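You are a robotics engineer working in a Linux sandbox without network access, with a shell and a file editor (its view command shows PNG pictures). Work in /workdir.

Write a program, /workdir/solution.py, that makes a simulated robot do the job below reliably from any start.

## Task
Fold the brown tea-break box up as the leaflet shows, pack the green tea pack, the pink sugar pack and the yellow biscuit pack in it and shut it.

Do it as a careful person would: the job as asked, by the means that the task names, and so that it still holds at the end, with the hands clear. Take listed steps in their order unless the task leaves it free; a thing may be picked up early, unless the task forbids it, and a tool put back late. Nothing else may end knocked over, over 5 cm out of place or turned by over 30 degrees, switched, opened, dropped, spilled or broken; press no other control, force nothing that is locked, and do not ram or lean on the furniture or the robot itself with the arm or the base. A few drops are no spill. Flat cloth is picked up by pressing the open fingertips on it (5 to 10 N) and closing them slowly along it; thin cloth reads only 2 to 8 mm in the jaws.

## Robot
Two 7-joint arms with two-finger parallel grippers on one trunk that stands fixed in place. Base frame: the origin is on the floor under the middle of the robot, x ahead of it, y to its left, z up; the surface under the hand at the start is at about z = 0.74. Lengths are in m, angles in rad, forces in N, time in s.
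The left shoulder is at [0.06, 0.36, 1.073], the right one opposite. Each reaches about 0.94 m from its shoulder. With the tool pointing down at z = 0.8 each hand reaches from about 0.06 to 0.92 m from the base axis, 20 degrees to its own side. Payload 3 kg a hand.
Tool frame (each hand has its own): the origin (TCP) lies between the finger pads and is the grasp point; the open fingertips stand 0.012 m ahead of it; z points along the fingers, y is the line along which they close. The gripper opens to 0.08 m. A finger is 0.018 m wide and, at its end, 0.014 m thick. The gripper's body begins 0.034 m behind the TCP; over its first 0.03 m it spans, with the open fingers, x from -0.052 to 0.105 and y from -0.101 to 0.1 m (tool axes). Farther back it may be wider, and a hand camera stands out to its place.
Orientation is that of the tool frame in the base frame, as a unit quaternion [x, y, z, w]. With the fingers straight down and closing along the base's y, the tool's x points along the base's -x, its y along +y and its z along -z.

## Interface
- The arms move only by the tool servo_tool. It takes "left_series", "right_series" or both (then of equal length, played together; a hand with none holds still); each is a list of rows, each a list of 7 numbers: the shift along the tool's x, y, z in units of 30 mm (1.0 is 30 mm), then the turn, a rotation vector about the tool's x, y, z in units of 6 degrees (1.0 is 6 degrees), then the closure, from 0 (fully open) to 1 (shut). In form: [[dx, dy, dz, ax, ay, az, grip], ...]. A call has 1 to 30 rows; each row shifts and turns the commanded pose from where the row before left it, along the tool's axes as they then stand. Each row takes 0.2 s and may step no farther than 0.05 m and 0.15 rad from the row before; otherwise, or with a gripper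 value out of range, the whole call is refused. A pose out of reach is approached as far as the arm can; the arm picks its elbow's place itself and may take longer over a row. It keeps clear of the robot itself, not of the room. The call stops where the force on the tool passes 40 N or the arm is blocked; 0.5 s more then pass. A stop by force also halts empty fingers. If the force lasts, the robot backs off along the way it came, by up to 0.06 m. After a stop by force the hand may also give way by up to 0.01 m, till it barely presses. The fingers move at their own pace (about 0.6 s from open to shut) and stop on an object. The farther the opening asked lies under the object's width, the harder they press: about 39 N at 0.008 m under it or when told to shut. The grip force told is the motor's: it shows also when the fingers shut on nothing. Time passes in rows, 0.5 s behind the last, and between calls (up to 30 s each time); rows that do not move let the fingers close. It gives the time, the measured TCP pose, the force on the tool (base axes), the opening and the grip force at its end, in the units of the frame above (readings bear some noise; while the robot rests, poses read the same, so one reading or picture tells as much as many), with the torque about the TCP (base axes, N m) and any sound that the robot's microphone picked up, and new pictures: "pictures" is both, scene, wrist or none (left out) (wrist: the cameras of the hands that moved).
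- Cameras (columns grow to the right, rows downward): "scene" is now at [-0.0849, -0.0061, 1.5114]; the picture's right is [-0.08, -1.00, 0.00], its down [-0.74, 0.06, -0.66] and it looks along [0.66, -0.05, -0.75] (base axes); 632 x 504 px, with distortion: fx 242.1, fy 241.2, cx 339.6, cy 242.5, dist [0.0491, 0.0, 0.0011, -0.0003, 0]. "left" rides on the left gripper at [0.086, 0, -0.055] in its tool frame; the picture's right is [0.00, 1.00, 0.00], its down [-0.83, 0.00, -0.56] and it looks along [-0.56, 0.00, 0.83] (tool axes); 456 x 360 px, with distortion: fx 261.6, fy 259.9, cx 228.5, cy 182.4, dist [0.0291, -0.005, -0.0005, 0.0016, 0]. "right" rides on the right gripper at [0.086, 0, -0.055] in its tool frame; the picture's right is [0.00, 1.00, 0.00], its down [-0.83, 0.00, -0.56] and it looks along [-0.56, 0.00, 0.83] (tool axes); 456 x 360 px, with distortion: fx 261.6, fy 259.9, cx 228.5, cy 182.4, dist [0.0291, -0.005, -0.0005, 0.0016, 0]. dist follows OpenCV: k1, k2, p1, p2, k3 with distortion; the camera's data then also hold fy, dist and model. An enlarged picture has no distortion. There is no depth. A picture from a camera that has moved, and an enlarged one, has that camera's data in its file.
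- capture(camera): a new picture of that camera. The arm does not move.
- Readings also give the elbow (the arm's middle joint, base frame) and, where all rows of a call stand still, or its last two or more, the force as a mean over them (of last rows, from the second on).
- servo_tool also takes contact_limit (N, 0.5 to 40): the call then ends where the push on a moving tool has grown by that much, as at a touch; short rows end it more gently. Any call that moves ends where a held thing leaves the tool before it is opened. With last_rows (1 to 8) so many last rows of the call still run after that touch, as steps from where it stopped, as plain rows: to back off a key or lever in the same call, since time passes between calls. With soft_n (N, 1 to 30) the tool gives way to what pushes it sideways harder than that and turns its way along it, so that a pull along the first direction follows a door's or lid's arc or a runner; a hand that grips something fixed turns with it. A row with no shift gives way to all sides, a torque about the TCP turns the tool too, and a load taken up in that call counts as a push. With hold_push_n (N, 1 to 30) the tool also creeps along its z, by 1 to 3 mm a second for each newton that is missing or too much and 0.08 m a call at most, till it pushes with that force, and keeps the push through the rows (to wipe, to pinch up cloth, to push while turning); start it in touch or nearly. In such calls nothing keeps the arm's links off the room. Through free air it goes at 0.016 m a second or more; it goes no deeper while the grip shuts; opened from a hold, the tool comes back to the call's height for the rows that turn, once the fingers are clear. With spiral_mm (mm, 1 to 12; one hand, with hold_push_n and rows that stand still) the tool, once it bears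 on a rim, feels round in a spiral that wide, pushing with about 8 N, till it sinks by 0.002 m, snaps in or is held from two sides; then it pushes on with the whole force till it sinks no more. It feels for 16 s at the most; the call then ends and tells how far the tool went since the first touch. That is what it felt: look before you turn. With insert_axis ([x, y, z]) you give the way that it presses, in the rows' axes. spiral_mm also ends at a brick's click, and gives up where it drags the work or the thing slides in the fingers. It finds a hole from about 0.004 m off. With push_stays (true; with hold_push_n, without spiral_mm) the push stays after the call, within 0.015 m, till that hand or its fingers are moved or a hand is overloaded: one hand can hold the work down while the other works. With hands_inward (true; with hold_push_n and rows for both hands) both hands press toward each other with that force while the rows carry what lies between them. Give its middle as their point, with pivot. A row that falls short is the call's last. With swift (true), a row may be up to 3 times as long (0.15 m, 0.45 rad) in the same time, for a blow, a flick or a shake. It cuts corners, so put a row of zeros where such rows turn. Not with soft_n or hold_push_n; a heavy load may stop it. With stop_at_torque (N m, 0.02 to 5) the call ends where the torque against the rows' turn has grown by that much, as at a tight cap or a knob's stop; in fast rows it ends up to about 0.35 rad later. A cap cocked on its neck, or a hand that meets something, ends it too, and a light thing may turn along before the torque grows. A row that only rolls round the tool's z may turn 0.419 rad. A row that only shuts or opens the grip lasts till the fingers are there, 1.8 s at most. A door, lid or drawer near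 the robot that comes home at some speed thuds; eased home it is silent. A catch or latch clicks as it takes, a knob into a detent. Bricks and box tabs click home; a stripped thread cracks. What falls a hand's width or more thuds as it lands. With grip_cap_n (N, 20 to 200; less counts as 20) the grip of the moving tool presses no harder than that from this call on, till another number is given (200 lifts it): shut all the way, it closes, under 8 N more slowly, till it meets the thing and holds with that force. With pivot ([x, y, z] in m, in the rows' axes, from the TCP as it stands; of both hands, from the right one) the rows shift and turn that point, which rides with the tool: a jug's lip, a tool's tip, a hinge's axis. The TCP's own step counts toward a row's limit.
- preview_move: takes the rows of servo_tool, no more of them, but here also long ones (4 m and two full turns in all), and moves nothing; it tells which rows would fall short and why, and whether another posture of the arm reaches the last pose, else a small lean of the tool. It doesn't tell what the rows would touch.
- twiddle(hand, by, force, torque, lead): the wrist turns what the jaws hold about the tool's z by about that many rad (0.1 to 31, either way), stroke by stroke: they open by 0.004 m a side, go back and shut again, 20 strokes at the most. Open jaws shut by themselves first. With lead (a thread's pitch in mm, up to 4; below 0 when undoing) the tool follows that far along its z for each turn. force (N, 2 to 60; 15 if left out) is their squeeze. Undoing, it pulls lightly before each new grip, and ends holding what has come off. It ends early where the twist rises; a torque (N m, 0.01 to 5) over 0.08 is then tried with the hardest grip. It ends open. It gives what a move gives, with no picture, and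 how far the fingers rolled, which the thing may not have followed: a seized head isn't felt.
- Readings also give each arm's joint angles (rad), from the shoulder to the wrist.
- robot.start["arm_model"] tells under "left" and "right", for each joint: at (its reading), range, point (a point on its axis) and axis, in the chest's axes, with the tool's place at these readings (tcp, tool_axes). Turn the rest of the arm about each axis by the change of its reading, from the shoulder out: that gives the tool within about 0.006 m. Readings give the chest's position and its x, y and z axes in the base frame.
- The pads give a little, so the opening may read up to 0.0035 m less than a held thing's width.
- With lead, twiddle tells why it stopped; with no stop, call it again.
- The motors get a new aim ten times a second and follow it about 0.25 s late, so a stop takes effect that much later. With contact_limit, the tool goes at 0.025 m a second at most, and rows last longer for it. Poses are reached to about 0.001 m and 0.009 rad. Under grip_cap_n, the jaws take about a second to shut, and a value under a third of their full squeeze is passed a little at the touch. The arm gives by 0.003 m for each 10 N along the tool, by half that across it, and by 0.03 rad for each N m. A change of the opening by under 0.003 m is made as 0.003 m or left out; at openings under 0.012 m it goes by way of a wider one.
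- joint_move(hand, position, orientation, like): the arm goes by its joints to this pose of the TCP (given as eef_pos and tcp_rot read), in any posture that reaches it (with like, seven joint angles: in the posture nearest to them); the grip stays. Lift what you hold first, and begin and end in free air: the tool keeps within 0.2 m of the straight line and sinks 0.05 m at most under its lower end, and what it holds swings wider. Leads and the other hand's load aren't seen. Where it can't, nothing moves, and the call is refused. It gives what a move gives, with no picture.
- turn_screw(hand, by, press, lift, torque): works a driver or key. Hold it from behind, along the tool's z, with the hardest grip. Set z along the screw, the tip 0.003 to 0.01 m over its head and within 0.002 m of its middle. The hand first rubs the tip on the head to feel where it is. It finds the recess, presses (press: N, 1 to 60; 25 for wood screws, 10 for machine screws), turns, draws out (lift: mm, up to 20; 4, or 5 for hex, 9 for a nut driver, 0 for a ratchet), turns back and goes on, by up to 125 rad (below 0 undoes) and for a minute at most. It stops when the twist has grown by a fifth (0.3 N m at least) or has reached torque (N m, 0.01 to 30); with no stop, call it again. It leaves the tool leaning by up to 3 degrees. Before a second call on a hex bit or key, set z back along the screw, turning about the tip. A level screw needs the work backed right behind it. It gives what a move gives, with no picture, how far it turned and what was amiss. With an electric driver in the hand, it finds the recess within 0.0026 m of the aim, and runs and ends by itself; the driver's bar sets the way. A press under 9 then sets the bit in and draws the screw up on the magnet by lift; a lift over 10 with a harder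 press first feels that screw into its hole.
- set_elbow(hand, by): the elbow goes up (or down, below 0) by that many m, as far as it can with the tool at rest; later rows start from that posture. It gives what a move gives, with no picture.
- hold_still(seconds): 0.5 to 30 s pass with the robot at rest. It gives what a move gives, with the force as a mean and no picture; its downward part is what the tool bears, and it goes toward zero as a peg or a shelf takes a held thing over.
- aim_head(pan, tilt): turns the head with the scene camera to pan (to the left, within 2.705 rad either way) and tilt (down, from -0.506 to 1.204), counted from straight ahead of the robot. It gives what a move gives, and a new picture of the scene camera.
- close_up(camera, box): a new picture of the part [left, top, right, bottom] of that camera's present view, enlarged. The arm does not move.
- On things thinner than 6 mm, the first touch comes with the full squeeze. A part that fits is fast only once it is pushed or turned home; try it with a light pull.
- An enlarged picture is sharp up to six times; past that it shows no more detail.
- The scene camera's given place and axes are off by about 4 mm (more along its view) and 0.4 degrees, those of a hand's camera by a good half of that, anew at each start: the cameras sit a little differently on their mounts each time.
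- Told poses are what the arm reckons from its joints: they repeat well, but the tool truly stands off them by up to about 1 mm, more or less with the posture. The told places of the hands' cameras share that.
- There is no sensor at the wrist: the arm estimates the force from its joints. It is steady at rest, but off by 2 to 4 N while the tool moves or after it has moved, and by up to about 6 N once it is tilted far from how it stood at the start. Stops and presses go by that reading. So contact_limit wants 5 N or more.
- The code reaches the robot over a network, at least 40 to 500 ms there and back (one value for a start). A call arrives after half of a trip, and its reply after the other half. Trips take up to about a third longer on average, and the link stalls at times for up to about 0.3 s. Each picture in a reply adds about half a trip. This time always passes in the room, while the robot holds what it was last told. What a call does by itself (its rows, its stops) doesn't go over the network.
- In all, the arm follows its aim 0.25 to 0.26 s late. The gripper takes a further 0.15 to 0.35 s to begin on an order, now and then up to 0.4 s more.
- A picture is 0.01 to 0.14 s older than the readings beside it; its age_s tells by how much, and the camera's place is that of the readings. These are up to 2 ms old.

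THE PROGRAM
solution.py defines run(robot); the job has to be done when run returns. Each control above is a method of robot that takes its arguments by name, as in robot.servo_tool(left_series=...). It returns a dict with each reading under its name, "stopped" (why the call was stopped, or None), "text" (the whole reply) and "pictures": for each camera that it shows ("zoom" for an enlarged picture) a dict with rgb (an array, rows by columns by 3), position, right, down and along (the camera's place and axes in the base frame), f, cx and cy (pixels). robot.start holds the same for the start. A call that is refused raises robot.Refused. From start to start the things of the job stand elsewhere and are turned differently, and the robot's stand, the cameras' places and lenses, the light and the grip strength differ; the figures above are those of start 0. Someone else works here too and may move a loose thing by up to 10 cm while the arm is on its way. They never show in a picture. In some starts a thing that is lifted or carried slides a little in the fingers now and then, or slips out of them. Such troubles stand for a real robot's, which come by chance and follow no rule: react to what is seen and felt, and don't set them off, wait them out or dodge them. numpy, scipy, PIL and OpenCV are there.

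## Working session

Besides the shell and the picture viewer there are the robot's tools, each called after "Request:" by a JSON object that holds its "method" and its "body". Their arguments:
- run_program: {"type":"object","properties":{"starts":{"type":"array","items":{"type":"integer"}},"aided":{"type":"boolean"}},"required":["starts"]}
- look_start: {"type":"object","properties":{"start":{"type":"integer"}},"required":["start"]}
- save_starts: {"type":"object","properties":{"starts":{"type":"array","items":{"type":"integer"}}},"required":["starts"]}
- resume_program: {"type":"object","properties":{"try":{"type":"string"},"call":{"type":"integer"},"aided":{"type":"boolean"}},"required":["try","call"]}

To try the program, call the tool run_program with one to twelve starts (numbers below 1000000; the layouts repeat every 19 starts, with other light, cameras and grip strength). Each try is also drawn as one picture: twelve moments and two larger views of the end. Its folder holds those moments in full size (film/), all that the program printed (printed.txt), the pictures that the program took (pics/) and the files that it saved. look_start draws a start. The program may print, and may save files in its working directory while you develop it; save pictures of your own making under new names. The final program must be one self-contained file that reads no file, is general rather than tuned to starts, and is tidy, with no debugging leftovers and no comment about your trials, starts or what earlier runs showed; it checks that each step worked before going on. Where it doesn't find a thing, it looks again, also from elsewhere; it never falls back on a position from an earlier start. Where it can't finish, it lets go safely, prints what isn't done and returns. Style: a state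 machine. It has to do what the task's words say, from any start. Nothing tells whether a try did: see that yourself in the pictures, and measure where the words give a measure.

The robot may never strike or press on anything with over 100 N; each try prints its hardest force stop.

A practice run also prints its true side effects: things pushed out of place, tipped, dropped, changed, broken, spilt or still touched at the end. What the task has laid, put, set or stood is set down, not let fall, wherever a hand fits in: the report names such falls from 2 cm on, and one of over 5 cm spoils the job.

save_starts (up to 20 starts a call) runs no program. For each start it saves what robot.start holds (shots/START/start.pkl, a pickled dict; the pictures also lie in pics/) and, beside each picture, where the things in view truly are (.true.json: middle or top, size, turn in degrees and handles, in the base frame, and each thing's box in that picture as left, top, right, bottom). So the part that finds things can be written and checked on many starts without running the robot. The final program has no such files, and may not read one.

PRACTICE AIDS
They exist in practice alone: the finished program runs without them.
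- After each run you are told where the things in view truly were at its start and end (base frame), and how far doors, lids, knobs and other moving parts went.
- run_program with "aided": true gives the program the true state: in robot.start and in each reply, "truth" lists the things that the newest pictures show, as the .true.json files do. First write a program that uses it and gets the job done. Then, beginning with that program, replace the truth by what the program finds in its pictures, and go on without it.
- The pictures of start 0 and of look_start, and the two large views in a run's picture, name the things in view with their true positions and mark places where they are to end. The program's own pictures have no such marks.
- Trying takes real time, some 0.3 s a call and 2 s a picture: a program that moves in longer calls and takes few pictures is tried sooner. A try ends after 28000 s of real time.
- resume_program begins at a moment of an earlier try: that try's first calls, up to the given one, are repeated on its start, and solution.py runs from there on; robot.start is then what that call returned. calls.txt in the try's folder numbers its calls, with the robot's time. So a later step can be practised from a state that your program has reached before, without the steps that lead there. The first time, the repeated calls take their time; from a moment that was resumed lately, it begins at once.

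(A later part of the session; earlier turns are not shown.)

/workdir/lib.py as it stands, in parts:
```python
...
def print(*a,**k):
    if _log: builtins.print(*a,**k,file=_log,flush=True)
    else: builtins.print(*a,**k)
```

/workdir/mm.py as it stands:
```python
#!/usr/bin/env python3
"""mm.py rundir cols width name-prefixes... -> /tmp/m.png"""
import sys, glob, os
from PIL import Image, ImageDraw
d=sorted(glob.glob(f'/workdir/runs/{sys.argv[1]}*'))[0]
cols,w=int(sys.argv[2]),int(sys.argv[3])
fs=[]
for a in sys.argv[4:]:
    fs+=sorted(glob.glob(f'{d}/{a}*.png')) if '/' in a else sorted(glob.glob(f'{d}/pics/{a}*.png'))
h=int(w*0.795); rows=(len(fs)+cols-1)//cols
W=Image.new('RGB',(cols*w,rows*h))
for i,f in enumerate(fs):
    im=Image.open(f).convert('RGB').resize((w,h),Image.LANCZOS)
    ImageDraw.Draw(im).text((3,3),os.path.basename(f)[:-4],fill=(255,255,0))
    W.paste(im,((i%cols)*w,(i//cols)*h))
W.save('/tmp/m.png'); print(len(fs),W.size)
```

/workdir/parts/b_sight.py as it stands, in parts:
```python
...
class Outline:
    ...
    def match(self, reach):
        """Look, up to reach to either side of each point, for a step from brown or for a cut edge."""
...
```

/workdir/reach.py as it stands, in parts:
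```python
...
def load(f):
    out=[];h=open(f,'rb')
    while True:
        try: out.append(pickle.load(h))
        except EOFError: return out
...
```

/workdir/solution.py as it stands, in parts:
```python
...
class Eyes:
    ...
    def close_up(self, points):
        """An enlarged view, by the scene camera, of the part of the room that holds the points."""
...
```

```bash
cd /workdir && for s in 129 130; do echo == $s; awk '{printf "%s:%s:%s ", $1,$2,substr($4,1,4)}' runs/099_start$s/calls.txt | cut -c1-2600; echo; ls runs/099_start$s/pics | grep png | tr '\n' ' ' | cut -c1-700; echo; done; cat devtail.py; cat cfg.py
```

```text
== 129
1:1.2:serv 2:3.2:join 3:4.7:join 4:4.8:clos 5:5.4:clos 6:8.0:serv 7:8.1:capt 8:8.2:capt 9:14.0:serv 10:14.1:capt 11:14.2:capt 12:15.3:serv 13:19.0:join 14:23.1:join 15:23.1:clos 16:24.9:clos 17:27.5:serv 18:27.6:capt 19:28.7:serv 20:30.4:serv 21:33.0:serv 22:33.1:capt 23:34.2:serv 24:35.0:serv 25:37.5:serv 26:39.7:serv 27:40.9:serv 28:41.7:serv 29:44.1:join 30:44.3:clos 31:47.0:serv 32:47.1:capt 33:48.1:serv 34:49.9:serv 35:52.3:serv 36:52.4:capt 37:53.6:serv 38:54.6:serv 39:57.2:serv 40:59.6:serv 41:60.8:serv 42:61.5:serv 43:62.8:join 44:62.9:clos 45:63.7:prev 46:67.7:serv 47:67.8:clos 48:67.9:capt 49:68.1:capt 50:69.5:serv 51:70.4:serv 52:72.0:serv 53:73.0:serv 54:74.1:serv 55:75.1:serv 56:76.5:serv 57:77.9:serv 58:78.7:serv 59:79.5:serv 60:80.3:serv 61:81.5:serv 62:83.0:serv 63:84.4:serv 64:85.9:serv 65:86.7:serv 66:87.7:serv 67:89.7:serv 68:91.5:serv 69:93.9:serv 70:95.5:serv 71:98.7:serv 72:103.3:hold 73:104.5:serv 74:105.5:serv 75:107.1:serv 76:108.8:join 77:110.6:serv 78:111.7:serv 79:114.1:serv 80:121.7:hold 81:123.5:serv 82:124.3:serv 83:128.0:serv 84:129.4:serv 85:132.5:join 86:132.6:clos 87:133.6:clos 88:134.7:prev 89:138.4:serv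 90:138.5:clos 91:138.7:capt 92:140.3:serv 93:142.7:serv 94:143.7:serv 95:145.0:serv 96:146.2:serv 97:147.4:serv 98:148.1:serv 99:150.7:serv 100:152.1:serv 101:154.3:join 102:154.4:clos 103:155.2:clos 104:159.3:serv 105:159.4:clos 106:159.5:capt 107:159.7:capt 108:160.9:serv 109:161.9:serv 110:163.7:serv 111:164.5:serv 112:166.4:serv 113:169.2:serv 114:170.3:serv 115:173.0:join 116:174.2:serv 117:175.1:serv 118:176.2:serv 119:178.4:join 120:178.5:clos 121:183.2:serv 122:183.3:clos 123:183.4:capt 124:183.6:capt 125:184.9:serv 126:185.9:serv 127:187.7:serv 128:188.5:serv 129:190.2:serv 130:191.4:serv 131:194.0:serv 132:199.4:serv 133:204.8:serv 134:210.9:serv 135:216.1:serv 136:220.7:serv 137:221.7:serv 138:222.7:serv 139:223.7:serv 140:224.5:serv 141:225.2:serv 142:237.9:hold 143:241.8:serv 144:245.8:serv 145:247.4:serv 146:248.6:serv 147:249.8:serv 148:250.8:serv 149:253.0:join 150:255.2:join 151:255.2:clos 152:256.2:clos 153:260.2:serv 154:260.3:clos 155:260.5:capt 156:262.1:serv 157:264.7:serv 158:265.5:serv 159:266.9:serv 160:268.5:serv 161:269.6:serv 162:271.4:serv 163:271.5:clos 164:271.6:capt 165:275.5:serv 166:277.3:serv 167:281.9:hold 168:283.4:serv 169:284.8:serv 170:288.0:serv 171:289.0:serv 172:292.7:serv 173:298.3:hold 174:300.3:serv 175:302.2:serv 176:306.6:serv 177:312.2:hold 178:314.2:serv 179:315.8:serv 180:315.9:clos 181:316.0:capt 182:316.2:capt 183:318.7:serv 184:321.5:serv 185:323.6:serv 186:326.0:jo

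000_left.png 000_right.png 000_scene.png 004_zoom.png 005_zoom.png 008_left.png 009_right.png 012_left.png 013_right.png 018_zoom.png 019_zoom.png 022_right.png 027_right.png 037_zoom.png 039_right.png 044_right.png 054_zoom.png 057_zoom.png 058_left.png 060_right.png 106_zoom.png 107_zoom.png 111_zoom.png 112_left.png 125_zoom.png 126_zoom.png 128_zoom.png 129_left.png 130_right.png 145_zoom.png 148_zoom.png 149_left.png 150_right.png 182_zoom.png 183_zoom.png 185_zoom.png 186_left.png 195_zoom.png 196_left.png 215_zoom.png 216_left.png 217_right.png 223_zoom.png 226_zoom.png 227_right.png 235_zoom.png 236_right.png 254_zoom.png 255_left.png 256_right.png 258_zoom.png 259_left.png 260_right

== 130
1:1.4:serv 2:3.9:join 3:5.3:join 4:5.7:clos 5:6.6:clos 6:9.3:serv 7:9.6:capt 8:10.1:capt 9:15.4:serv 10:15.7:capt 11:16.2:capt 12:17.9:serv 13:21.7:join 14:26.3:join 15:26.6:clos 16:28.9:clos 17:32.7:serv 18:33.1:capt 19:34.6:serv 20:36.6:serv 21:39.0:serv 22:39.4:capt 23:40.7:serv 24:42.0:serv 25:44.7:serv 26:47.2:serv 27:48.7:serv 28:49.7:serv 29:52.1:join 30:52.4:clos 31:53.5:prev 32:56.7:serv 33:57.1:clos 34:57.5:capt 35:58.1:capt 36:59.8:serv 37:61.0:serv 38:62.8:serv 39:64.3:serv 40:67.0:serv 41:69.1:serv 42:71.0:join 43:72.4:serv 44:73.6:serv 45:75.3:serv 46:77.4:join 47:77.8:clos 48:78.9:prev 49:82.4:serv 50:82.7:clos 51:83.3:capt 52:83.8:capt 53:85.4:serv 54:86.7:serv 55:88.5:serv 56:89.7:serv 57:91.0:serv 58:93.0:serv 59:94.6:serv 60:96.2:serv 61:97.3:serv 62:98.7:serv 63:100.5:serv 64:102.2:serv 65:103.8:serv 66:104.8:serv 67:106.0:serv 68:108.3:serv 69:110.3:serv 70:112.9:serv 71:114.8:serv 72:118.2:serv 73:123.1:hold 74:124.6:serv 75:125.9:serv 76:127.5:serv 77:129.7:join 78:132.4:serv 79:134.7:serv 80:137.3:serv 81:145.1:hold 82:147.2:serv 83:148.2:serv 84:151.2:serv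 85:152.6:serv 86:154.4:join 87:154.7:clos 88:155.8:clos 89:156.9:prev 90:161.3:serv 91:161.6:clos 92:162.1:capt 93:164.0:serv 94:166.8:serv 95:168.1:serv 96:169.7:serv 97:174.8:serv 98:179.8:serv 99:181.1:serv 100:182.2:serv 101:185.2:serv 102:186.8:serv 103:189.9:join 104:190.2:clos 105:191.4:clos 106:196.1:serv 107:196.4:clos 108:196.9:capt 109:197.4:capt 110:199.1:serv 111:200.3:serv 112:202.3:serv 113:203.3:serv 114:205.4:serv 115:206.8:serv 116:209.6:serv 117:215.2:serv 118:220.9:serv 119:226.6:serv 120:232.0:serv 121:236.9:serv 122:238.1:serv 123:239.4:serv 124:240.6:serv 125:241.6:serv 126:242.6:serv 127:243.7:serv 128:256.5:hold 129:260.7:serv 130:265.0:serv 131:266.8:serv 132:268.2:serv 133:269.6:serv 134:270.9:serv 135:273.2:join 136:275.5:join 137:275.8:clos 138:277.2:clos 139:281.3:serv 140:281.6:clos 141:282.1:capt 142:284.0:serv 143:286.4:serv 144:287.4:serv 145:289.2:serv 146:291.1:serv 147:292.4:serv 148:294.5:serv 149:294.8:clos 150:295.3:capt 151:299.7:serv 152:301.8:serv 153:306.6:hold 154:308.5:serv 155:310.2:serv 156:313.4:serv 157:314.7:serv 158:318.5:serv 159:324.3:hold 160:326.5:serv 161:328.5:serv 162:333.2:serv 163:339.1:hold 164:341.4:serv 165:343.2:serv 166:343.5:clos 167:344.1:capt 168:344.5:capt 169:347.1:serv 170:350.1:serv 171:351.8:serv 172:354.4:join 173:357.9:join 174:358.2:clos 175:362.3:serv 176:362.6:clos 177:363.1:capt 178:365.1:serv 179:367.9:serv 180:369.0:serv 181:370.5:serv 182:372.8:serv 183:374.2:serv 184:376.2:serv 185:376.5:clos 18

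000_left.png 000_right.png 000_scene.png 005_zoom.png 006_zoom.png 008_left.png 009_right.png 012_left.png 013_right.png 018_zoom.png 019_zoom.png 022_left.png 027_left.png 037_zoom.png 041_zoom.png 042_left.png 044_right.png 059_zoom.png 063_zoom.png 064_left.png 065_right.png 110_zoom.png 111_zoom.png 114_zoom.png 115_left.png 130_zoom.png 131_zoom.png 134_zoom.png 135_left.png 136_right.png 169_zoom.png 170_zoom.png 172_zoom.png 173_left.png 182_zoom.png 183_left.png 202_zoom.png 203_left.png 204_right.png 211_zoom.png 213_zoom.png 214_right.png 222_zoom.png 223_right.png 242_zoom.png 243_left.png 244_right.png 246_zoom.png 247_left.png 248_right.png 291_zoom.png 293_zoom.png 294_left.png

# ---------------------------------------------------------------- development only
import pickle, glob, time, traceback, sys, os
np.set_printoptions(precision=1, suppress=True, linewidth=200)
CFG=dict(STOP=None,RETRY=0,VERBOSE=0,FROM=[],AT=None)
exec(open('/workdir/cfg.py').read(),CFG)
_log=open('log.txt','w')
def log(*a): print(*a,file=_log,flush=True)
NAMES={'front wall':'front','back wall':'back','lid':'lid','tuck flap':'tuck'}
for _s in ('left','right'):
    NAMES.update({f'{_s} outer wall':f'{_s} outer',f'{_s} inner wall':f'{_s} inner',f'{_s} wall top':f'{_s} top',f'{_s} lid wing':f'{_s} wing',f'{_s} back ear':f'{_s} back ear',f'{_s} front ear':f'{_s} front ear'})
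def short(n): return ''.join({'left':'l','right':'r','front':'F','back':'B','ear':'e','outer':'O','inner':'I','top':'T','lid':'L','base':'b','wing':'w','tuck':'K'}[w] for w in n.split())
def true_shape(T):
    out={}; ts={t['name'][20:]:t for t in T if 'tea-break' in t['name']}
    for k,t in ts.items():
        if k in NAMES: out[NAMES[k]]=t['now']
    if '' in ts:
        b=ts['']; out.update(x=b['centre'][0]*1000,y=b['centre'][1]*1000,yaw=b['yaw'],tilt=b['tilt'],base=b['tilt'])
        if 'back' in out: out['back']-=b['tilt']
        ey=vec(-sin(b['yaw']),cos(b['yaw']),0)
        for wall,sg in (('back',1),('front',-1)):
            for sd in ('left','right'):
                k=f'{sd} {wall} ear'
                if wall not in out and k in ts:
                    ax=np.array(ts[k]['axis'])*(1 if k[0]=='l' else -1)*sg; out[wall]=heading(ax@ey*sg,ax[2])-(b['tilt'] if wall=='front' else 0)
    for t in T:
        if t['name'].endswith(' pack'): out[t['name'].split()[0]]=(t['centre'][0]*1000,t['centre'][1]*1000,t['centre'][2]*1000,t['yaw'],t.get('tilt',0))
    return out
class Spy:
    def __init__(s,robot,n0=0): s.r=robot; s.start=robot.start; s.Refused=robot.Refused; s.n=n0; s.truth={}; s.pics=[]; s.t=robot.start['t']; s.job=None; s.ey=0; s.fmax=0
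    def __getattr__(s,name):
        def f(**k):
            r=getattr(s.r,name)(**k); s.n+=1; s.t=r.get('t',s.t)
            if name in('servo_tool','joint_move','set_elbow','hold_still'):
                pickle.dump((s.n,name,k,{a:r[a] for a in r if a.split('_')[-1] in('joint angles','pos','rot','elbow','stopped','t')}),_trace); _trace.flush()
            if r.get('pictures'):
                T=true_shape(r.get('truth',[])); s.truth.update(T); s.pics.append((s.n,k.get('camera'),T))
            if name=='preview_move' and 'fall short' in r['text']: log('   preview:',r['text'].replace('\n',' ').replace(' hand would fall short','')[:170])
            if name=='joint_move' and CFG['VERBOSE']: log(f'   [{s.n}] elbow',k['hand'],fm(r[k['hand']+'_elbow'],2),f"t={r['t']:.1f}")
            if r.get('heard'): log(f'   [{s.n}] heard',r['heard'])
            if r.get('stopped') and not k.get('contact_limit'): log(f'   [{s.n}] stopped',r['stopped'][:110])
            if 'right_elbow' in r:
                s.ey=min(s.ey,r['right_elbow'][1]); s.fmax=max(s.fmax,*(np.linalg.norm(r[h+'_wrist_force']) for h in HAND.values()))
                if name=='servo_tool' and s.job and s.job.shape:
                    B=s.job.box; line=f'   [{s.n}] L{sys._getframe(2).f_lineno if 0 else where()}'
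                    for h in HAND.values():
                        if h+'_series' in k:
                            R=Rotation.from_quat(r[h+'_tcp_rot']).as_matrix(); tip=B.local(np.array(r[h+'_eef_pos'])*1000+R[:,2]*12)
                            line+=f" {h[0]}({tip[0]:.1f},{tip[1]:.1f},{tip[2]:.1f}) F{fm(B.axes.T@r[h+'_wrist_force'])} g{r[h+'_finger_gap']*1000:.1f} j{r[h+'_joint angles'][3]:.1f},{r[h+'_joint angles'][4]:.1f},{r[h+'_joint angles'][5]:.1f},{r[h+'_joint angles'][6]:.1f} e{r[h+'_elbow'][1]:.2f}"
                    print(line,file=_moves,flush=True)
            return r
        return f
_moves=open('moves.txt','w'); _trace=open('trace.pkl','wb')
def where():
    return '>'.join(f'{f.name}:{f.lineno}' for f in traceback.extract_stack() if hasattr(Job,f.name) and f.name not in('step','<lambda>') and f.filename==__file__ and f.lineno<TAIL)
TAIL=where.__code__.co_firstlineno-60
def fm(v,k=0): return '('+','.join(f'{x:.{k}f}' for x in v)+')'
class P(pickle.Pickler):
    def persistent_id(s,o):
        if isinstance(o,Spy): return 'robot'
        if isinstance(o,type) and globals().get(o.__name__) is o and o.__module__==Job.__module__: return o.__name__
class U(pickle.Unpickler):
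    def persistent_load(s,p): return s.spy if p=='robot' else globals()[p]
_fit=Job.fit; LOOKS=[]
def fit(self,views,shape,unsure):
    spy=self.arms.robot; f=_fit(self,views,shape,unsure); pics=spy.pics[-len(views):]; T={}
    for p in pics: T.update(p[2])
    LOOKS.append(dict(where=where(),pics=[p[:2] for p in pics],balls=[v.balls for v in views],prior=dict(shape),unsure=unsure,fit=dict(f.shape),truth=T,mounts={k:v.copy() for k,v in self.eyes.mounts.items()}))
    pickle.dump(LOOKS,open('looks.pkl','wb'))
    fo,so=sum(f.support.values()); S=f.shape
    e=f"err{fm((S['x']-T['x'],S['y']-T['y'],wrap(S['yaw']-T['yaw'])),1)}" if 'x' in T else ''
    log(f"  [{spy.n}] look {fo:.0f}/{so:.0f} d{f.doubt['x']:.1f},{f.doubt['y']:.1f},{f.doubt['yaw']:.1f} {fm((S['x'],S['y'],S['yaw']))} {e}",
        *[f"{short(k)}={S[k]:.0f}"+(f"/{T[k]:.0f}" if k in T else '') for k in FLAT if (abs(S[k])>2.5 or abs(T.get(k,0))>2.5) and not (k.split()[0] in [HAND[s] for s in self.locked] and k[-4:]!='wing')],
        *[f"{n[0]}{fm(self.box.local(T[n][:3]))}/{wrap(T[n][3]-S['yaw']-90,0,180):.0f}/{T[n][4]}" for n in PACKS if n in T and len(self.locked)==2 and abs(self.box.local(T[n][:3])[0])<150])
    return f
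Job.fit=fit
_slip=Job.slip
def slip(self):
    s=_slip(self); log('   slip',self.load.name,fm(s,1)); return s
Job.slip=slip
def film(job,after,cams=None):
    go=Arms.move
    def move(self,paths,*a,**k):
        try: go(self,paths,*a,**k)
        finally:
            spy=self.robot
            if any(a in where() for a in after):
                for c in cams or [HAND[s] for s in paths]:
                    if c=='scene': job.box_views()
                    else: spy.capture(camera=c)
                T=spy.truth; log('   film',where(),*[f'{short(k)}={T[k]:.0f}' for k in FLAT if abs(T.get(k,0))>1.5],fm([T.get(k,0) for k in('x','y','yaw')],1))
    Arms.move=move
def run(robot):
    spy=Spy(robot); state=State.SURVEY; setbacks=Counter()
    if robot.start['t']>0:
        def t_of(f): return pickle.load(open(f,'rb'))
        fns=[f for r_ in CFG['FROM'] for f in glob.glob(f"/workdir/runs/{r_}/state_*.pkl") if abs(t_of(f)-robot.start['t'])<0.02]
        fn=CFG.get('STATE') or max(fns,key=os.path.getmtime)
        u=U(open(fn,'rb')); u.spy=spy; t=u.load()
        spy.n,state,job=u.load(); job.arms.reading=robot.start; log('resumed',fn)
        if CFG['AT']: state=State[CFG['AT']]
    else: job=Job(spy)
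    spy.job=job; t0=time.time()
    if 'hook' in CFG: CFG['hook'](globals(),job)
    if 'lab' in CFG:
        for s in HAND: job.arms.aim[s]=job.arms.pose(s)
        exec(CFG['lab'],dict(globals(),job=job,self=job,arms=job.arms,spy=spy)); return
    while state is not State.DONE:
        log(f'[{spy.n}] t={spy.t:.0f} {state.name} (elbow {spy.ey:.2f}, Fmax {spy.fmax:.0f})'); spy.ey=spy.fmax=0
        with open(f'state_{spy.n:04d}_{state.name}.pkl','wb') as f: p=P(f); p.dump(spy.t); p.dump((spy.n,state,job))
        if state.name==CFG['STOP']: break
        try:
            before=state; state=job.step(state)
            if before is State.SURVEY:
                T=spy.truth; S=job.shape; log('  far',job.far_limit,'z',S['z'],*job.eyes.mounts.values(),*[f"{n[0]}{fm(p.origin[:2])}"+(fm(p.origin[:2]-T[n][:2]) if n in T else '') for n,p in job.packs.items()])
        except (Trouble,robot.Refused) as e:
            tb=[f for f in traceback.extract_tb(e.__traceback__) if f.lineno<TAIL and hasattr(Job,f.name)]
            log(f'  [{spy.n}] TROUBLE',type(e).__name__,str(e)[:150],'@',*[f'{f.name}:{f.lineno}' for f in tb]); setbacks[state]+=1
            if job.shape:
                job.box_views(HAND); T=spy.truth; log('    truth',*[f'{short(k)}={T[k]:.0f}' for k in FLAT if abs(T.get(k,0))>2.5],fm([T.get(k,0) for k in('x','y','yaw','tilt')]))
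            if setbacks[state]>CFG['RETRY']+2*isinstance(e,(Moved,Slipped)): break
            for _ in range(3):
                try: job.let_go(); break
                except (Trouble,robot.Refused) as e2: log('   let_go failed',str(e2)[:100],[f'{f.name}:{f.lineno}' for f in traceback.extract_tb(e2.__traceback__) if hasattr(Job,f.name)])
    log(f'[{spy.n}] t={spy.t:.0f} END {state.name} real {time.time()-t0:.0f} (elbow {spy.ey:.2f}, Fmax {spy.fmax:.0f})')
RETRY=2
FROM=[]
```

```bash
cd /workdir && cat > fstat.py <<'E'
#!/usr/bin/env python3
"""fstat.py runprefix... : highest end-of-call forces per code place"""
import sys,glob,re,collections,numpy as np
for pre in sys.argv[1:]:
    D=collections.defaultdict(list)
    for d in sorted(glob.glob(f'/workdir/runs/{pre}*')):
        per=collections.defaultdict(float)
        for l in open(d+'/moves.txt'):
            m=re.match(r'\s*\[(\d+)\] L(\S*)',l)
            for F in re.findall(r' F\(([^)]*)\)',l):
                f=np.linalg.norm([float(x) for x in F.split(',')]); per[m[2]]=max(per[m[2]],f)
        for k,v in per.items(): D[k].append(v)
    print(pre)
    for k,v in sorted(D.items(),key=lambda kv:-max(kv[1]))[:16]:
        print(f'  {k[-60:]:60s}',' '.join(f'{x:.0f}' for x in sorted(v)[::-1]))
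E
chmod +x fstat.py; ./fstat.py 094; grep -h "stopped\|TROUBLE" runs/09[04]*/log.txt | cut -c1-200; grep -n "def behind_lid" -A16 parts/d_poses.py; grep -n "def pushing" -B2 -A10 parts/a_base.py
```

```text
094
  back_wall:1531>pin:1153                                      32 30 30 30 29 29 29 28 27
  back_wall:1542                                               31 31 27 27 27 26 26 25 25 24 24
  front_wall:1473>pin:1153                                     27 27 27 26 25 25 25 24 23 22 20
  back_wall:1531>pin:1148                                      27 27 26 26 26 25 25 24 24 22 20
  front_wall:1473>pin:1148                                     25 23 21 21 21 19 18 18 16 14 11
  side_walls:1612>lock_wall:1321                               25 24 24 23 23 19 18 18 16 16 16
  shut:1715>pin:1148                                           22 21 21 20 19 19 19 18 18 17 17
  ears:1563>hold_box:1259>take_front:1215                      21 16 10 10 10 10 9 9 8 7 5
  front_wall:1474>catch_edge:1191                              21 17 17 17 13 13 12 12 12 9 9
  shut:1715>pin:1153                                           21 20 16
  front_wall:1476                                              20 17 15 14 14 14 12 11 10 4 3
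  wings:1661>hold_box:1262                                     20 19 18 17 17 17 17 16 16 15 15
  front_wall:1491                                              19 5 5 4 4 3 3 2 2 2 1
  ears:1563>hold_box:1262                                      19 18 18 17 17 17 16 16 16 16 14
  side_walls:1603>hold_box:1262                                18 17 16 16 16 16 15 15 15 14 12
  side_walls:1612>lock_wall:1330                               17 16 16 16 15 15 14 14 13 12 12
   [208] stopped stopped in row 7 (left hand): the held thing left the tool; the commanded pose is now the measured one
  [118] TROUBLE Trouble the box is not seen clearly @ step:1720 back_wall:1526 look:1094
   [404] stopped stopped in row 4 (right hand): the held thing left the tool; the commanded pose is now the measured one
  [293] TROUBLE Slipped the yellow pack is not in the fingers @ step:1720 pack:1601 pick:1324 slip:1335
  [106] TROUBLE Trouble the box is not seen clearly @ step:1720 back_wall:1526 look:1094
  [290] TROUBLE Moved the fingers came down on the green pack @ step:1720 pack:1601 pick:1321
  [256] TROUBLE Moved the pink pack was moved @ step:1720 pack:1601 pick:1317
   [413] stopped stopped in row 4 (right hand): the held thing left the tool; the commanded pose is now the measured one
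  [56] TROUBLE Trouble the front wall is not between the fingers @ step:1720 front_wall:1454
   [61] stopped stopped in row 3 (right hand): the arm was blocked (forearm on something outside); the commanded pose is now t
   [62] stopped stopped (right hand): the arm was blocked; the commanded pose is now the measured one
   let_go failed stopped (right hand): the arm was blocked; the commanded pose is now the measured one ['let_go:1368', 'park:1136']
   [63] stopped stopped in row 6 (right hand): the arm was blocked (forearm on something outside); the commanded pose is now t
   let_go failed stopped in row 6 (right hand): the arm was blocked (forearm on something outside); the commanded pos ['let_go:1367']
   [64] stopped stopped in row 6 (right hand): the arm was blocked (forearm on something outside); the commanded pose is now t
   let_go failed stopped in row 6 (right hand): the arm was blocked (forearm on something outside); the commanded pos ['let_go:1367']
  [321] TROUBLE Moved the yellow pack was moved @ step:1720 pack:1601 pick:1317
   [388] stopped stopped in row 3 (right hand): the held thing left the tool; the commanded pose is now the measured one
  [21] TROUBLE Slipped the pink pack is not in the fingers @ step:1720 clear_table:1425 pick:1324 slip:1335
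   [55] stopped stopped in row 2 (right hand): the force on the tool passed its limit at 40 N (the readings are from after the
  [55] TROUBLE Stopped stopped in row 2 (right hand): the force on the tool passed its limit at 40 N (the readings are from after the stop); the commanded pose is now the me @ step:1720 front_wall:144
  [91] TROUBLE Trouble the front wall is not between the fingers @ step:1720 front_wall:1454
   [406] stopped stopped in row 3 (right hand): the held thing left the tool; the commanded pose is now the measured one
   [418] stopped stopped in row 2 (right hand): the held thing left the tool; the commanded pose is now the measured one
  [17] TROUBLE Moved the green pack was moved @ step:1746 clear_table:1451 pick:1342
  [26] TROUBLE Moved the green pack was moved @ step:1746 clear_table:1451 pick:1342
  [35] TROUBLE Moved the green pack was moved @ step:1746 clear_table:1451 pick:1342
  [44] TROUBLE Moved the green pack was moved @ step:1746 clear_table:1451 pick:1342
  [53] TROUBLE Moved the green pack was moved @ step:1746 clear_table:1451 pick:1342
   [92] stopped stopped in row 4 (right hand): the arm was blocked (forearm on something outside); the commanded pose is now t
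   [427] stopped stopped in row 13 (right hand): the force on the tool passed its limit at 46 N (the readings are from after th
  [427] TROUBLE Stopped stopped in row 13 (right hand): the force on the tool passed its limit at 46 N (the readings are from after the stop); the commanded pose is now the m @ step:1746 shut:1727
   [453] stopped stopped in row 12 (right hand): the force on the tool passed its limit at 42 N (the readings are from after th
  [453] TROUBLE Stopped stopped in row 12 (right hand): the force on the tool passed its limit at 42 N (the readings are from after the stop); the commanded pose is now the m @ step:1746 shut:1727
   [479] stopped stopped in row 13 (right hand): the force on the tool passed its limit at 47 N (the readings are from after th
  [479] TROUBLE Stopped stopped in row 13 (right hand): the force on the tool passed its limit at 47 N (the readings are from after the stop); the commanded pose is now the m @ step:1746 shut:1727
   [404] stopped stopped in row 17 (right hand): the held thing left the tool; the commanded pose is now the measured one
   [408] stopped stopped in row 3 (right hand): the held thing left the tool; the commanded pose is now the measured one
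   [263] stopped stopped in row 2 (right hand): the held thing left the tool; the commanded pose is now the measured one
  [263] TROUBLE Slipped the yellow pack slipped out of the fingers @ step:1746 pack:1627 pick:1350 carry:1367
  [310] TROUBLE Moved the green pack was moved @ step:1746 pack:1627 pick:1342
   [233] stopped stopped in row 7 (right hand): the held thing left the tool; the commanded pose is now the measured one
  [276] TROUBLE Moved the yellow pack was moved @ step:1746 pack:1627 pick:1342
   [405] stopped stopped in row 3 (right hand): the held thing left the tool; the commanded pose is now the measured one
   [407] stopped stopped in row 3 (right hand): the held thing left the tool; the commanded pose is now the measured one
   [423] stopped stopped in row 3 (right hand): the held thing left the tool; the commanded pose is now the measured one
74:def behind_lid(box, side, angle, bite, under=0):
75-    """The shut fingers against the far edge of a wing, with the lid raised about the back crease."""
76-    normal, edge = unit([side * 0.34, 0.94, 0]), unit([side * 0.94, -0.34, 0])
77-    x, reach = np.interp(angle, [40, 70], [106, 120]), np.interp(angle, [40, 50, 90], [164, 162.5, 145])
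78-    point = vec(side * x, 59 + reach * cos(angle) + 1.5 * sin(angle), max(1 + reach * sin(angle) - under, 2))
79-    return box.pose(point - bite * normal, leaning(edge, 22), edge, 0, (9, side * 14, 12))
80-
81-
82-def on_back(box, side, angle, reach, x=80):
83-    """The shut fingers on the outside of the back wall or lid, folded far over the base.
84-
85-    The hand tilts with the lid, which keeps the gripper's body above the tuck flap.
86-    """
87-    point = (side * x, 59 + reach * cos(angle) + 1.5 * sin(angle), 1.5 + reach * sin(angle) - 1.5 * cos(angle))
88-    return box.pose(point, turn(EX, angle - 163) @ leaning(side * EX, 16), side * EX, 0, (9, side * 14, 12))
89-
90-
94-        return self._replace(rows=rows)
95-
96:    def pushing(self, force):
97-        """The waypoint sunk into the work so that the arm's give presses with this force."""
98-        return self.moved(self.rot @ (vec(0.16, 0.16, 0.3) * (self.rot.T @ force)))
99-
100-
101-class Place:
102-    """A frame that lies on the table."""
103-
104-    def __init__(self, x, y, yaw, z):
105-        self.origin, self.yaw, self.axes = vec(x, y, z), yaw, turn(EZ, yaw)
106-
```

```bash
cd /workdir && for s in 137 127 135; do echo == $s; awk '{printf "%s:%s:%s ", $1,$2,substr($4,1,2)}' runs/099_start$s/calls.txt > /tmp/c$s.txt; done; tr ' ' '\n' < /tmp/c137.txt | sed -n 175,300p | tr '\n' ' '; echo; ls runs/099_start137/pics | grep png | tr '\n' ' ' | cut -c600-1200
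```

```text
== 137
== 127
== 135
175:314.0:ho 176:315.5:se 177:316.9:se 178:319.9:se 179:321.6:se 180:325.1:se 181:330.7:ho 182:332.8:se 183:334.7:se 184:339.1:se 185:344.6:ho 186:346.8:se 187:348.3:se 188:348.4:cl 189:348.4:ca 190:348.5:ca 191:350.9:se 192:351.0:cl 193:351.1:ca 194:351.1:ca 195:353.3:se 196:356.4:se 197:357.9:se 198:359.3:se 199:360.5:se 200:361.4:se 201:362.2:se 202:363.0:se 203:363.7:se 204:365.9:se 205:368.2:se 206:369.0:se 207:372.2:jo 208:373.0:se 209:375.7:se 210:377.2:se 211:379.7:jo 212:379.7:cl 213:380.1:cl 214:384.0:se 215:384.1:cl 216:384.1:ca 217:385.9:se 218:388.5:se 219:389.2:se 220:390.5:se 221:391.4:se 222:392.6:se 223:394.3:se 224:396.1:se 225:396.1:cl 226:396.2:ca 227:396.3:ca 228:398.6:se 229:400.9:se 230:402.5:se 231:403.9:se 232:405.0:se 233:406.0:se 234:406.8:se 235:408.9:se 236:412.9:se 237:413.9:se 238:415.2:se 239:417.7:se 240:419.8:se 241:423.8:se 242:425.2:se 243:426.4:se 244:427.3:se 245:428.1:se 246:428.8:se 247:429.8:se 248:432.4:se 249:434.1:se 250:435.9:se 251:437.5:se 252:438.2:se 253:441.8:se 254:442.8:se 255:444.5:jo 256:447.0:jo 257:447.0:cl 258:451.4:se 259:451.4:cl 260:451.5:ca 261:453.1:se 262:455.3:se 263:456.0:se 264:457.3:se 265:459.3:se 266:460.3:se 267:461.7:se 268:463.5:se 269:463.5:cl 270:463.6:ca 271:463.7:ca 272:465.9:se 273:467.0:se 274:468.0:se 275:468.7:se 276:470.9:se 277:474.9:se 278:475.8:se 279:477.2:se 280:479.1:se 281:481.3:se 282:484.8:se 283:486.1:se 284:487.3:se 285:488.2:se 286:489.0:se 287:489.8:se 288:490.5:se 289:491.5:se 290:494.1:se 291:495.8:se 292:497.6:se 293:499.1:se 294:499.9:se 295:501.4:jo 296:503.0:se 297:504.1:se 298:504.9:se 299:508.3:se 300:509.2:se 
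_right.png 248_zoom.png 249_zoom.png 252_zoom.png 253_right.png 262_zoom.png 263_left.png 264_right.png 296_zoom.png 299_zoom.png 300_left.png 309_zoom.png 310_left.png 311_right.png 344_zoom.png 345_zoom.png 347_right.png 351_right.png 354_zoom.png 355_right.png 357_right.png 365_zoom.png 366_zoom.png 368_right.png 372_right.png 375_zoom.png 376_right.png 378_right.png 386_zoom.png 387_zoom.png 389_left.png 393_left.png 396_zoom.png 397_left.png 399_left.png 407_zoom.png 408_zoom.png 410_zoom.png 411_right.png 420_zoom.png 421_left.png 422_right.png 438_zoom.png 439_left.png 440_right.png 446_
```

```bash
cd /workdir && cat > /tmp/diag.py <<'E'
import numpy as np
def run(robot):
    s=robot.start
    print(s.get('stopped'))
    for h in ('left','right'):
        print(h,np.round(s[h+'_eef_pos'],4),np.round(s[h+'_wrist_force'],1),s[h+'_finger_gap'],np.round(s[h+'_elbow'],2))
    robot.capture(camera='right'); robot.capture(camera='left')
    robot.close_up(camera='scene',box=[150,120,520,415])
E
cp /tmp/diag.py solution.py
```

```text
(no output)
```

Request:
{"method": "resume_program", "body": {"try": "099_start129", "call": 112}}

```text
start 129: the program ran to its end; ended at 167 s after 3 calls; force stops 1, the hardest at 40 N; side effects: tea mailer left inner is still touched; picture: runs/100_start129/film.png
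truly, at the start (base frame, m): brown tea-break box middle [0.461, 0.006, 0.741], turned -99.0 degrees; green tea pack middle [0.719, 0.225, 0.749], turned -133.0 degrees; brown tea-break box inside top [0.464, 0.005, 0.743], turned -99.0 degrees; pink sugar pack middle [0.602, -0.294, 0.748], turned 31.0 degrees; yellow biscuit pack middle [0.426, -0.328, 0.749], turned -164.0 degrees; brown tea-break box left back ear middle [0.569, 0.116, 0.741], turned to 0.0 degrees (shut 90.0, open 0.0); brown tea-break box left outer wall middle [0.482, 0.139, 0.741], turned to -0.0 degrees (shut 90.0, open 0.0); brown tea-break box left wall top middle [0.487, 0.174, 0.741], turned to 0.0 degrees (shut 90.0, open 0.0); brown tea-break box left inner wall middle [0.493, 0.208, 0.741], turned to 0.0 degrees (shut 90.0, open 0.0); brown tea-break box left lid wing middle [0.657, 0.091, 0.741], turned to 0.0 degrees (shut 90.0, open 0.0); brown tea-break box back wall middle [0.55, -0.008, 0.741], turned to -0.0 degrees (shut 90.0, open 0.0); brown tea-break box left front ear middle [0.392, 0.145, 0.741], turned to -0.0 degrees (shut 90.0, open 0.0); brown tea-break box lid middle [0.638, -0.022, 0.741], turned to -0.0 degrees (shut 90.0, open 0.0); brown tea-break box front wall middle [0.371, 0.02, 0.741], turned to 0.0 degrees (shut 90.0, open 0.0); brown tea-break box right inner wall middle [0.428, -0.196, 0.741], turned to 0.0 degrees (shut 90.0, open 0.0); brown tea-break box tuck flap middle [0.722, -0.036, 0.741], turned to -0.0 degrees (shut 90.0, open 0.0)
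truly, at the end (base frame, m): brown tea-break box middle [0.505, 0.002, 0.742], turned -90.0 degrees; green tea pack middle [0.719, 0.225, 0.749], turned -133.0 degrees; brown tea-break box inside top [0.509, 0.002, 0.743], turned -90.0 degrees; pink sugar pack middle [0.618, -0.31, 0.748], turned 31.0 degrees; yellow biscuit pack middle [0.428, -0.33, 0.749], turned 180.0 degrees; brown tea-break box left inner wall middle [0.506, 0.206, 0.741], turned to 0.3 degrees (shut 90.0, open 0.0); brown tea-break box left wall top middle [0.506, 0.172, 0.742], turned to -0.3 degrees (shut 90.0, open 0.0); brown tea-break box left outer wall middle [0.506, 0.137, 0.742], turned to 0.0 degrees (shut 90.0, open 0.0); brown tea-break box right lid wing middle [0.683, -0.115, 0.758], turned to 0.2 degrees (shut 90.0, open 0.0); brown tea-break box left front ear middle [0.436, 0.128, 0.77], turned to -0.0 degrees (shut 90.0, open 0.0); brown tea-break box tuck flap middle [0.768, 0.0, 0.768], turned to 0.0 degrees (shut 90.0, open 0.0); brown tea-break box left back ear middle [0.595, 0.127, 0.746], turned to 0.1 degrees (shut 90.0, open 0.0); brown tea-break box lid middle [0.683, 0.0, 0.757], turned to -0.6 degrees (shut 90.0, open 0.0); box leaflet middle [0.904, -0.091, 0.873], turned -96.0 degrees; brown tea-break box right back ear middle [0.593, -0.125, 0.746], turned to 0.1 degrees (shut 90.0, open 0.0); brown tea-break box left lid wing middle [0.685, 0.116, 0.758], turned to 0.1 degrees (shut 90.0, open 0.0)
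truly, parts that move: brown tea-break box left back ear turns from 90 (shut) to 0 (open) degrees: 0 at the start, 0 to 0.1 on the way, 0.1 at the end; brown tea-break box left outer wall turns from 90 (shut) to 0 (open) degrees: -0 at the start, -0 to 2.1 on the way, 0 at the end; brown tea-break box left wall top turns from 90 (shut) to 0 (open) degrees: 0 at the start, -0.3 to 0 on the way, -0.3 at the end; brown tea-break box left inner wall turns from 90 (shut) to 0 (open) degrees: 0 at the start, -0.1 to 0.3 on the way, 0.3 at the end; brown tea-break box left lid wing turns from 90 (shut) to 0 (open) degrees: 0 at the start, 0 to 0.1 on the way, 0.1 at the end; brown tea-break box back wall turns from 90 (shut) to 0 (open) degrees: -0 at the start, -0 to 27 on the way, 7.9 at the end; brown tea-break box left front ear turns from 90 (shut) to 0 (open) degrees: -0 at the start, -0 to -0 on the way, -0 at the end; brown tea-break box lid turns from 90 (shut) to 0 (open) degrees: -0 at the start, -0.6 to 1.3 on the way, -0.6 at the end
stopped in row 6 (right hand): the force on the tool passed its limit at 40 N (the readings are from after the stop); the commanded pose is now the measured one
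left [0.509  0.2013 0.7572] [ 1.  -0.5  2.8] 0.08 [0.28 0.36 1.31]
right [ 0.7548 -0.1115  0.7837] [ 2.2 -0.1  1.5] 0.002 [ 0.36 -0.32  1.2 ]
```

Request:
{"method": "resume_program", "body": {"try": "099_start129", "call": 111}}

```text
start 129: the program ran to its end; ended at 165 s after 3 calls; force stops 0; side effects: tea mailer left inner is still touched; picture: runs/101_start129/film.png
truly, at the start (base frame, m): brown tea-break box middle [0.461, 0.006, 0.741], turned -99.0 degrees; green tea pack middle [0.719, 0.225, 0.749], turned -133.0 degrees; brown tea-break box inside top [0.464, 0.005, 0.743], turned -99.0 degrees; pink sugar pack middle [0.602, -0.294, 0.748], turned 31.0 degrees; yellow biscuit pack middle [0.426, -0.328, 0.749], turned -164.0 degrees; brown tea-break box left back ear middle [0.569, 0.116, 0.741], turned to 0.0 degrees (shut 90.0, open 0.0); brown tea-break box left outer wall middle [0.482, 0.139, 0.741], turned to -0.0 degrees (shut 90.0, open 0.0); brown tea-break box left wall top middle [0.487, 0.174, 0.741], turned to 0.0 degrees (shut 90.0, open 0.0); brown tea-break box left inner wall middle [0.493, 0.208, 0.741], turned to 0.0 degrees (shut 90.0, open 0.0); brown tea-break box left lid wing middle [0.657, 0.091, 0.741], turned to 0.0 degrees (shut 90.0, open 0.0); brown tea-break box back wall middle [0.55, -0.008, 0.741], turned to -0.0 degrees (shut 90.0, open 0.0); brown tea-break box left front ear middle [0.392, 0.145, 0.741], turned to -0.0 degrees (shut 90.0, open 0.0); brown tea-break box lid middle [0.638, -0.022, 0.741], turned to -0.0 degrees (shut 90.0, open 0.0); brown tea-break box front wall middle [0.371, 0.02, 0.741], turned to 0.0 degrees (shut 90.0, open 0.0); brown tea-break box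 right inner wall middle [0.428, -0.196, 0.741], turned to 0.0 degrees (shut 90.0, open 0.0); brown tea-break box tuck flap middle [0.722, -0.036, 0.741], turned to -0.0 degrees (shut 90.0, open 0.0)
truly, at the end (base frame, m): brown tea-break box middle [0.505, 0.002, 0.742], turned -90.0 degrees; green tea pack middle [0.719, 0.225, 0.749], turned -133.0 degrees; brown tea-break box inside top [0.509, 0.002, 0.743], turned -90.0 degrees; pink sugar pack middle [0.618, -0.31, 0.748], turned 31.0 degrees; yellow biscuit pack middle [0.428, -0.33, 0.749], turned 180.0 degrees; brown tea-break box left inner wall middle [0.506, 0.206, 0.741], turned to 0.3 degrees (shut 90.0, open 0.0); brown tea-break box left wall top middle [0.506, 0.171, 0.741], turned to -0.2 degrees (shut 90.0, open 0.0); brown tea-break box left outer wall middle [0.506, 0.137, 0.741], turned to -0.0 degrees (shut 90.0, open 0.0); brown tea-break box left front ear middle [0.436, 0.128, 0.77], turned to -0.0 degrees (shut 90.0, open 0.0); brown tea-break box left back ear middle [0.595, 0.127, 0.746], turned to 0.1 degrees (shut 90.0, open 0.0); brown tea-break box right lid wing middle [0.683, -0.115, 0.758], turned to 0.2 degrees (shut 90.0, open 0.0); box leaflet middle [0.9, -0.091, 0.873], turned -97.0 degrees; brown tea-break box tuck flap middle [0.768, -0.001, 0.768], turned to 0.0 degrees (shut 90.0, open 0.0); brown tea-break box lid middle [0.683, 0.0, 0.757], turned to -0.6 degrees (shut 90.0, open 0.0); brown tea-break box left lid wing middle [0.685, 0.115, 0.758], turned to 0.1 degrees (shut 90.0, open 0.0); brown tea-break box front wall middle [0.435, 0.002, 0.771], turned to 69.5 degrees (shut 90.0, open 0.0)
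truly, parts that move: brown tea-break box left back ear turns from 90 (shut) to 0 (open) degrees: 0 at the start, 0 to 0.1 on the way, 0.1 at the end; brown tea-break box left outer wall turns from 90 (shut) to 0 (open) degrees: -0 at the start, -0 to 2.1 on the way, -0 at the end; brown tea-break box left wall top turns from 90 (shut) to 0 (open) degrees: 0 at the start, -0.2 to 0 on the way, -0.2 at the end; brown tea-break box left inner wall turns from 90 (shut) to 0 (open) degrees: 0 at the start, -0.1 to 0.3 on the way, 0.3 at the end; brown tea-break box left lid wing turns from 90 (shut) to 0 (open) degrees: 0 at the start, 0 to 0.1 on the way, 0.1 at the end; brown tea-break box back wall turns from 90 (shut) to 0 (open) degrees: -0 at the start, -0 to 27 on the way, 7.9 at the end; brown tea-break box left front ear turns from 90 (shut) to 0 (open) degrees: -0 at the start, -0 to -0 on the way, -0 at the end; brown tea-break box lid turns from 90 (shut) to 0 (open) degrees: -0 at the start, -0.6 to 1.3 on the way, -0.6 at the end
None
left [0.509  0.2011 0.7567] [-4.8  1.7 26.6] 0.08 [0.29 0.36 1.31]
right [ 0.7544 -0.1115  0.8882] [ 1.3 -0.1  1.4] 0.0 [ 0.33 -0.33  1.26]
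```

```bash
cd /workdir && ls runs/100_start129/pics runs/100_start129/film; ./mm.py 100_start129 3 530 00 film/11 ; grep -n "def surroundings" -A32 parts/b_sight.py parts/d_poses.py | cut -d- -f3- ; grep -n "^class Room" -A32 parts/*.py | cut -d- -f3-
```

```text
runs/100_start129/film:
00_0s.png
01_14s.png
02_30s.png
03_44s.png
04_57s.png
05_68s.png
06_84s.png
07_95s.png
08_109s.png
09_129s.png
10_154s.png
11_167s.png

runs/100_start129/pics:
138_right.json
138_right.png
139_left.json
139_left.png
140_zoom.json
140_zoom.png
1 (1590, 421)
parts/b_sight.py:290:def surroundings(view, z, known):
    """The table's edges and what stands on it: all sharp detail apart from the known outlines."""
    eye = view.eye()
    covered = Room([eye + (points - eye) * (z - eye[2]) / (points - eye)[:, 2:] for points in known])
    light = view.from_above(view.light, Room.XS, Room.YS, z)
    detail = np.abs(cv2.GaussianBlur(light, (0, 0), 0.8) - cv2.GaussianBlur(light, (0, 0), 2.5))
    sharp = (detail > max(0.022, 7 * np.nanmedian(detail))) & (covered.distance > 22)
    _, patches, sizes, _ = cv2.connectedComponentsWithStats(cv2.dilate(np.uint8(sharp), np.ones((3, 3))))
    return Room(taken=sharp & (sizes[patches, cv2.CC_STAT_AREA] > 120))
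parts/b_sight.py:271:class Room:
    """A map of the table that tells how far each spot is from the nearest taken one."""
    CELL = 2.0
    XS, YS = np.arange(150, 1000, CELL), np.arange(-700, 700, CELL)

    def __init__(self, outlines=(), taken=None):
        self.taken = np.zeros((len(self.XS), len(self.YS)), np.uint8) if taken is None else np.uint8(taken)
        for points in outlines:
            cv2.fillConvexPoly(self.taken, cv2.convexHull(self.cells(points)[:, ::-1].copy()), 1)
        self.distance = cv2.distanceTransform(1 - self.taken, cv2.DIST_L2, 3).clip(0, 1000) * self.CELL

    def cells(self, points):
        cells = (points[:, :2] - (self.XS[0], self.YS[0])) / self.CELL + 0.5
        return np.int32(np.clip(cells, 0, vec(*self.taken.shape) - 1))

    def clearance(self, points):
        return self.distance[tuple(self.cells(points).T)].min()


def surroundings(view, z, known):
    """The table's edges and what stands on it: all sharp detail apart from the known outlines."""
    eye = view.eye()
    covered = Room([eye + (points - eye) * (z - eye[2]) / (points - eye)[:, 2:] for points in known])
    light = view.from_above(view.light, Room.XS, Room.YS, z)
    detail = np.abs(cv2.GaussianBlur(light, (0, 0), 0.8) - cv2.GaussianBlur(light, (0, 0), 2.5))
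    sharp = (detail > max(0.022, 7 * np.nanmedian(detail))) & (covered.distance > 22)
    _, patches, sizes, _ = cv2.connectedComponentsWithStats(cv2.dilate(np.uint8(sharp), np.ones((3, 3))))
    return Room(taken=sharp & (sizes[patches, cv2.CC_STAT_AREA] > 120))
```

View /tmp/m.png

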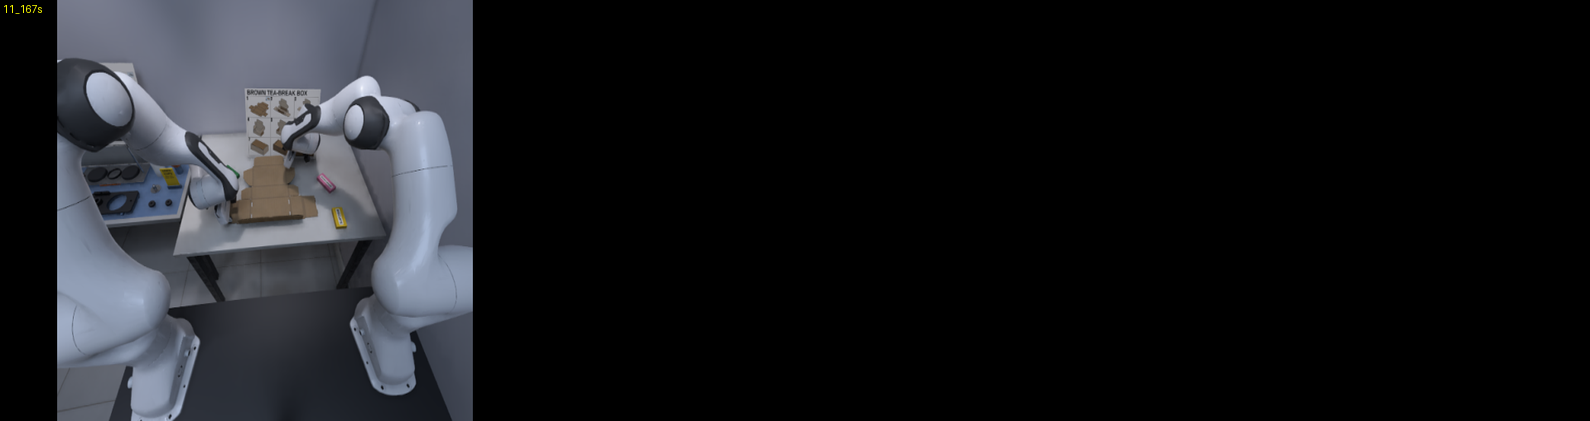

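```bash
cd /workdir && ./mm.py 100_start129 3 530 13 14; cat runs/099_start129/pics/019_zoom.json | head -c 600; python3 - <<'E'
import json,glob
for s in range(19):
    fs=glob.glob(f'/workdir/shots/{s}/pics/*scene*.true.json')+glob.glob(f'/workdir/shots/{s}/*scene*.true.json')
    if not fs: print(s,'none'); continue
    T=json.load(open(fs[0]))
    T=T if isinstance(T,list) else T.get('things',T)
    for t in T:
        if 'leaflet' in t['name']: print(s,{k:v for k,v in t.items() if k not in('name','box')})
E
```

```text
3 (1590, 421)
{"position": [-0.0869, -0.0057, 1.5084], "right": [-0.0746, -0.9972, 0.0], "down": [-0.7704, 0.0576, -0.635], "along": [0.6332, -0.0474, -0.7725], "f": 1836.6, "cx": -92.6, "cy": 352.1, "age_s": 0.108}6 {'centre': [0.866, 0.053, 0.873], 'size': [0.42, 0.193, 0.265], 'yaw': -93.0, 'tilt': 0, 'foot_top_z': [0.74, 1.005]}
17 {'centre': [0.817, -0.066, 0.873], 'size': [0.42, 0.193, 0.265], 'yaw': -91.0, 'tilt': 0, 'foot_top_z': [0.74, 1.005]}
```

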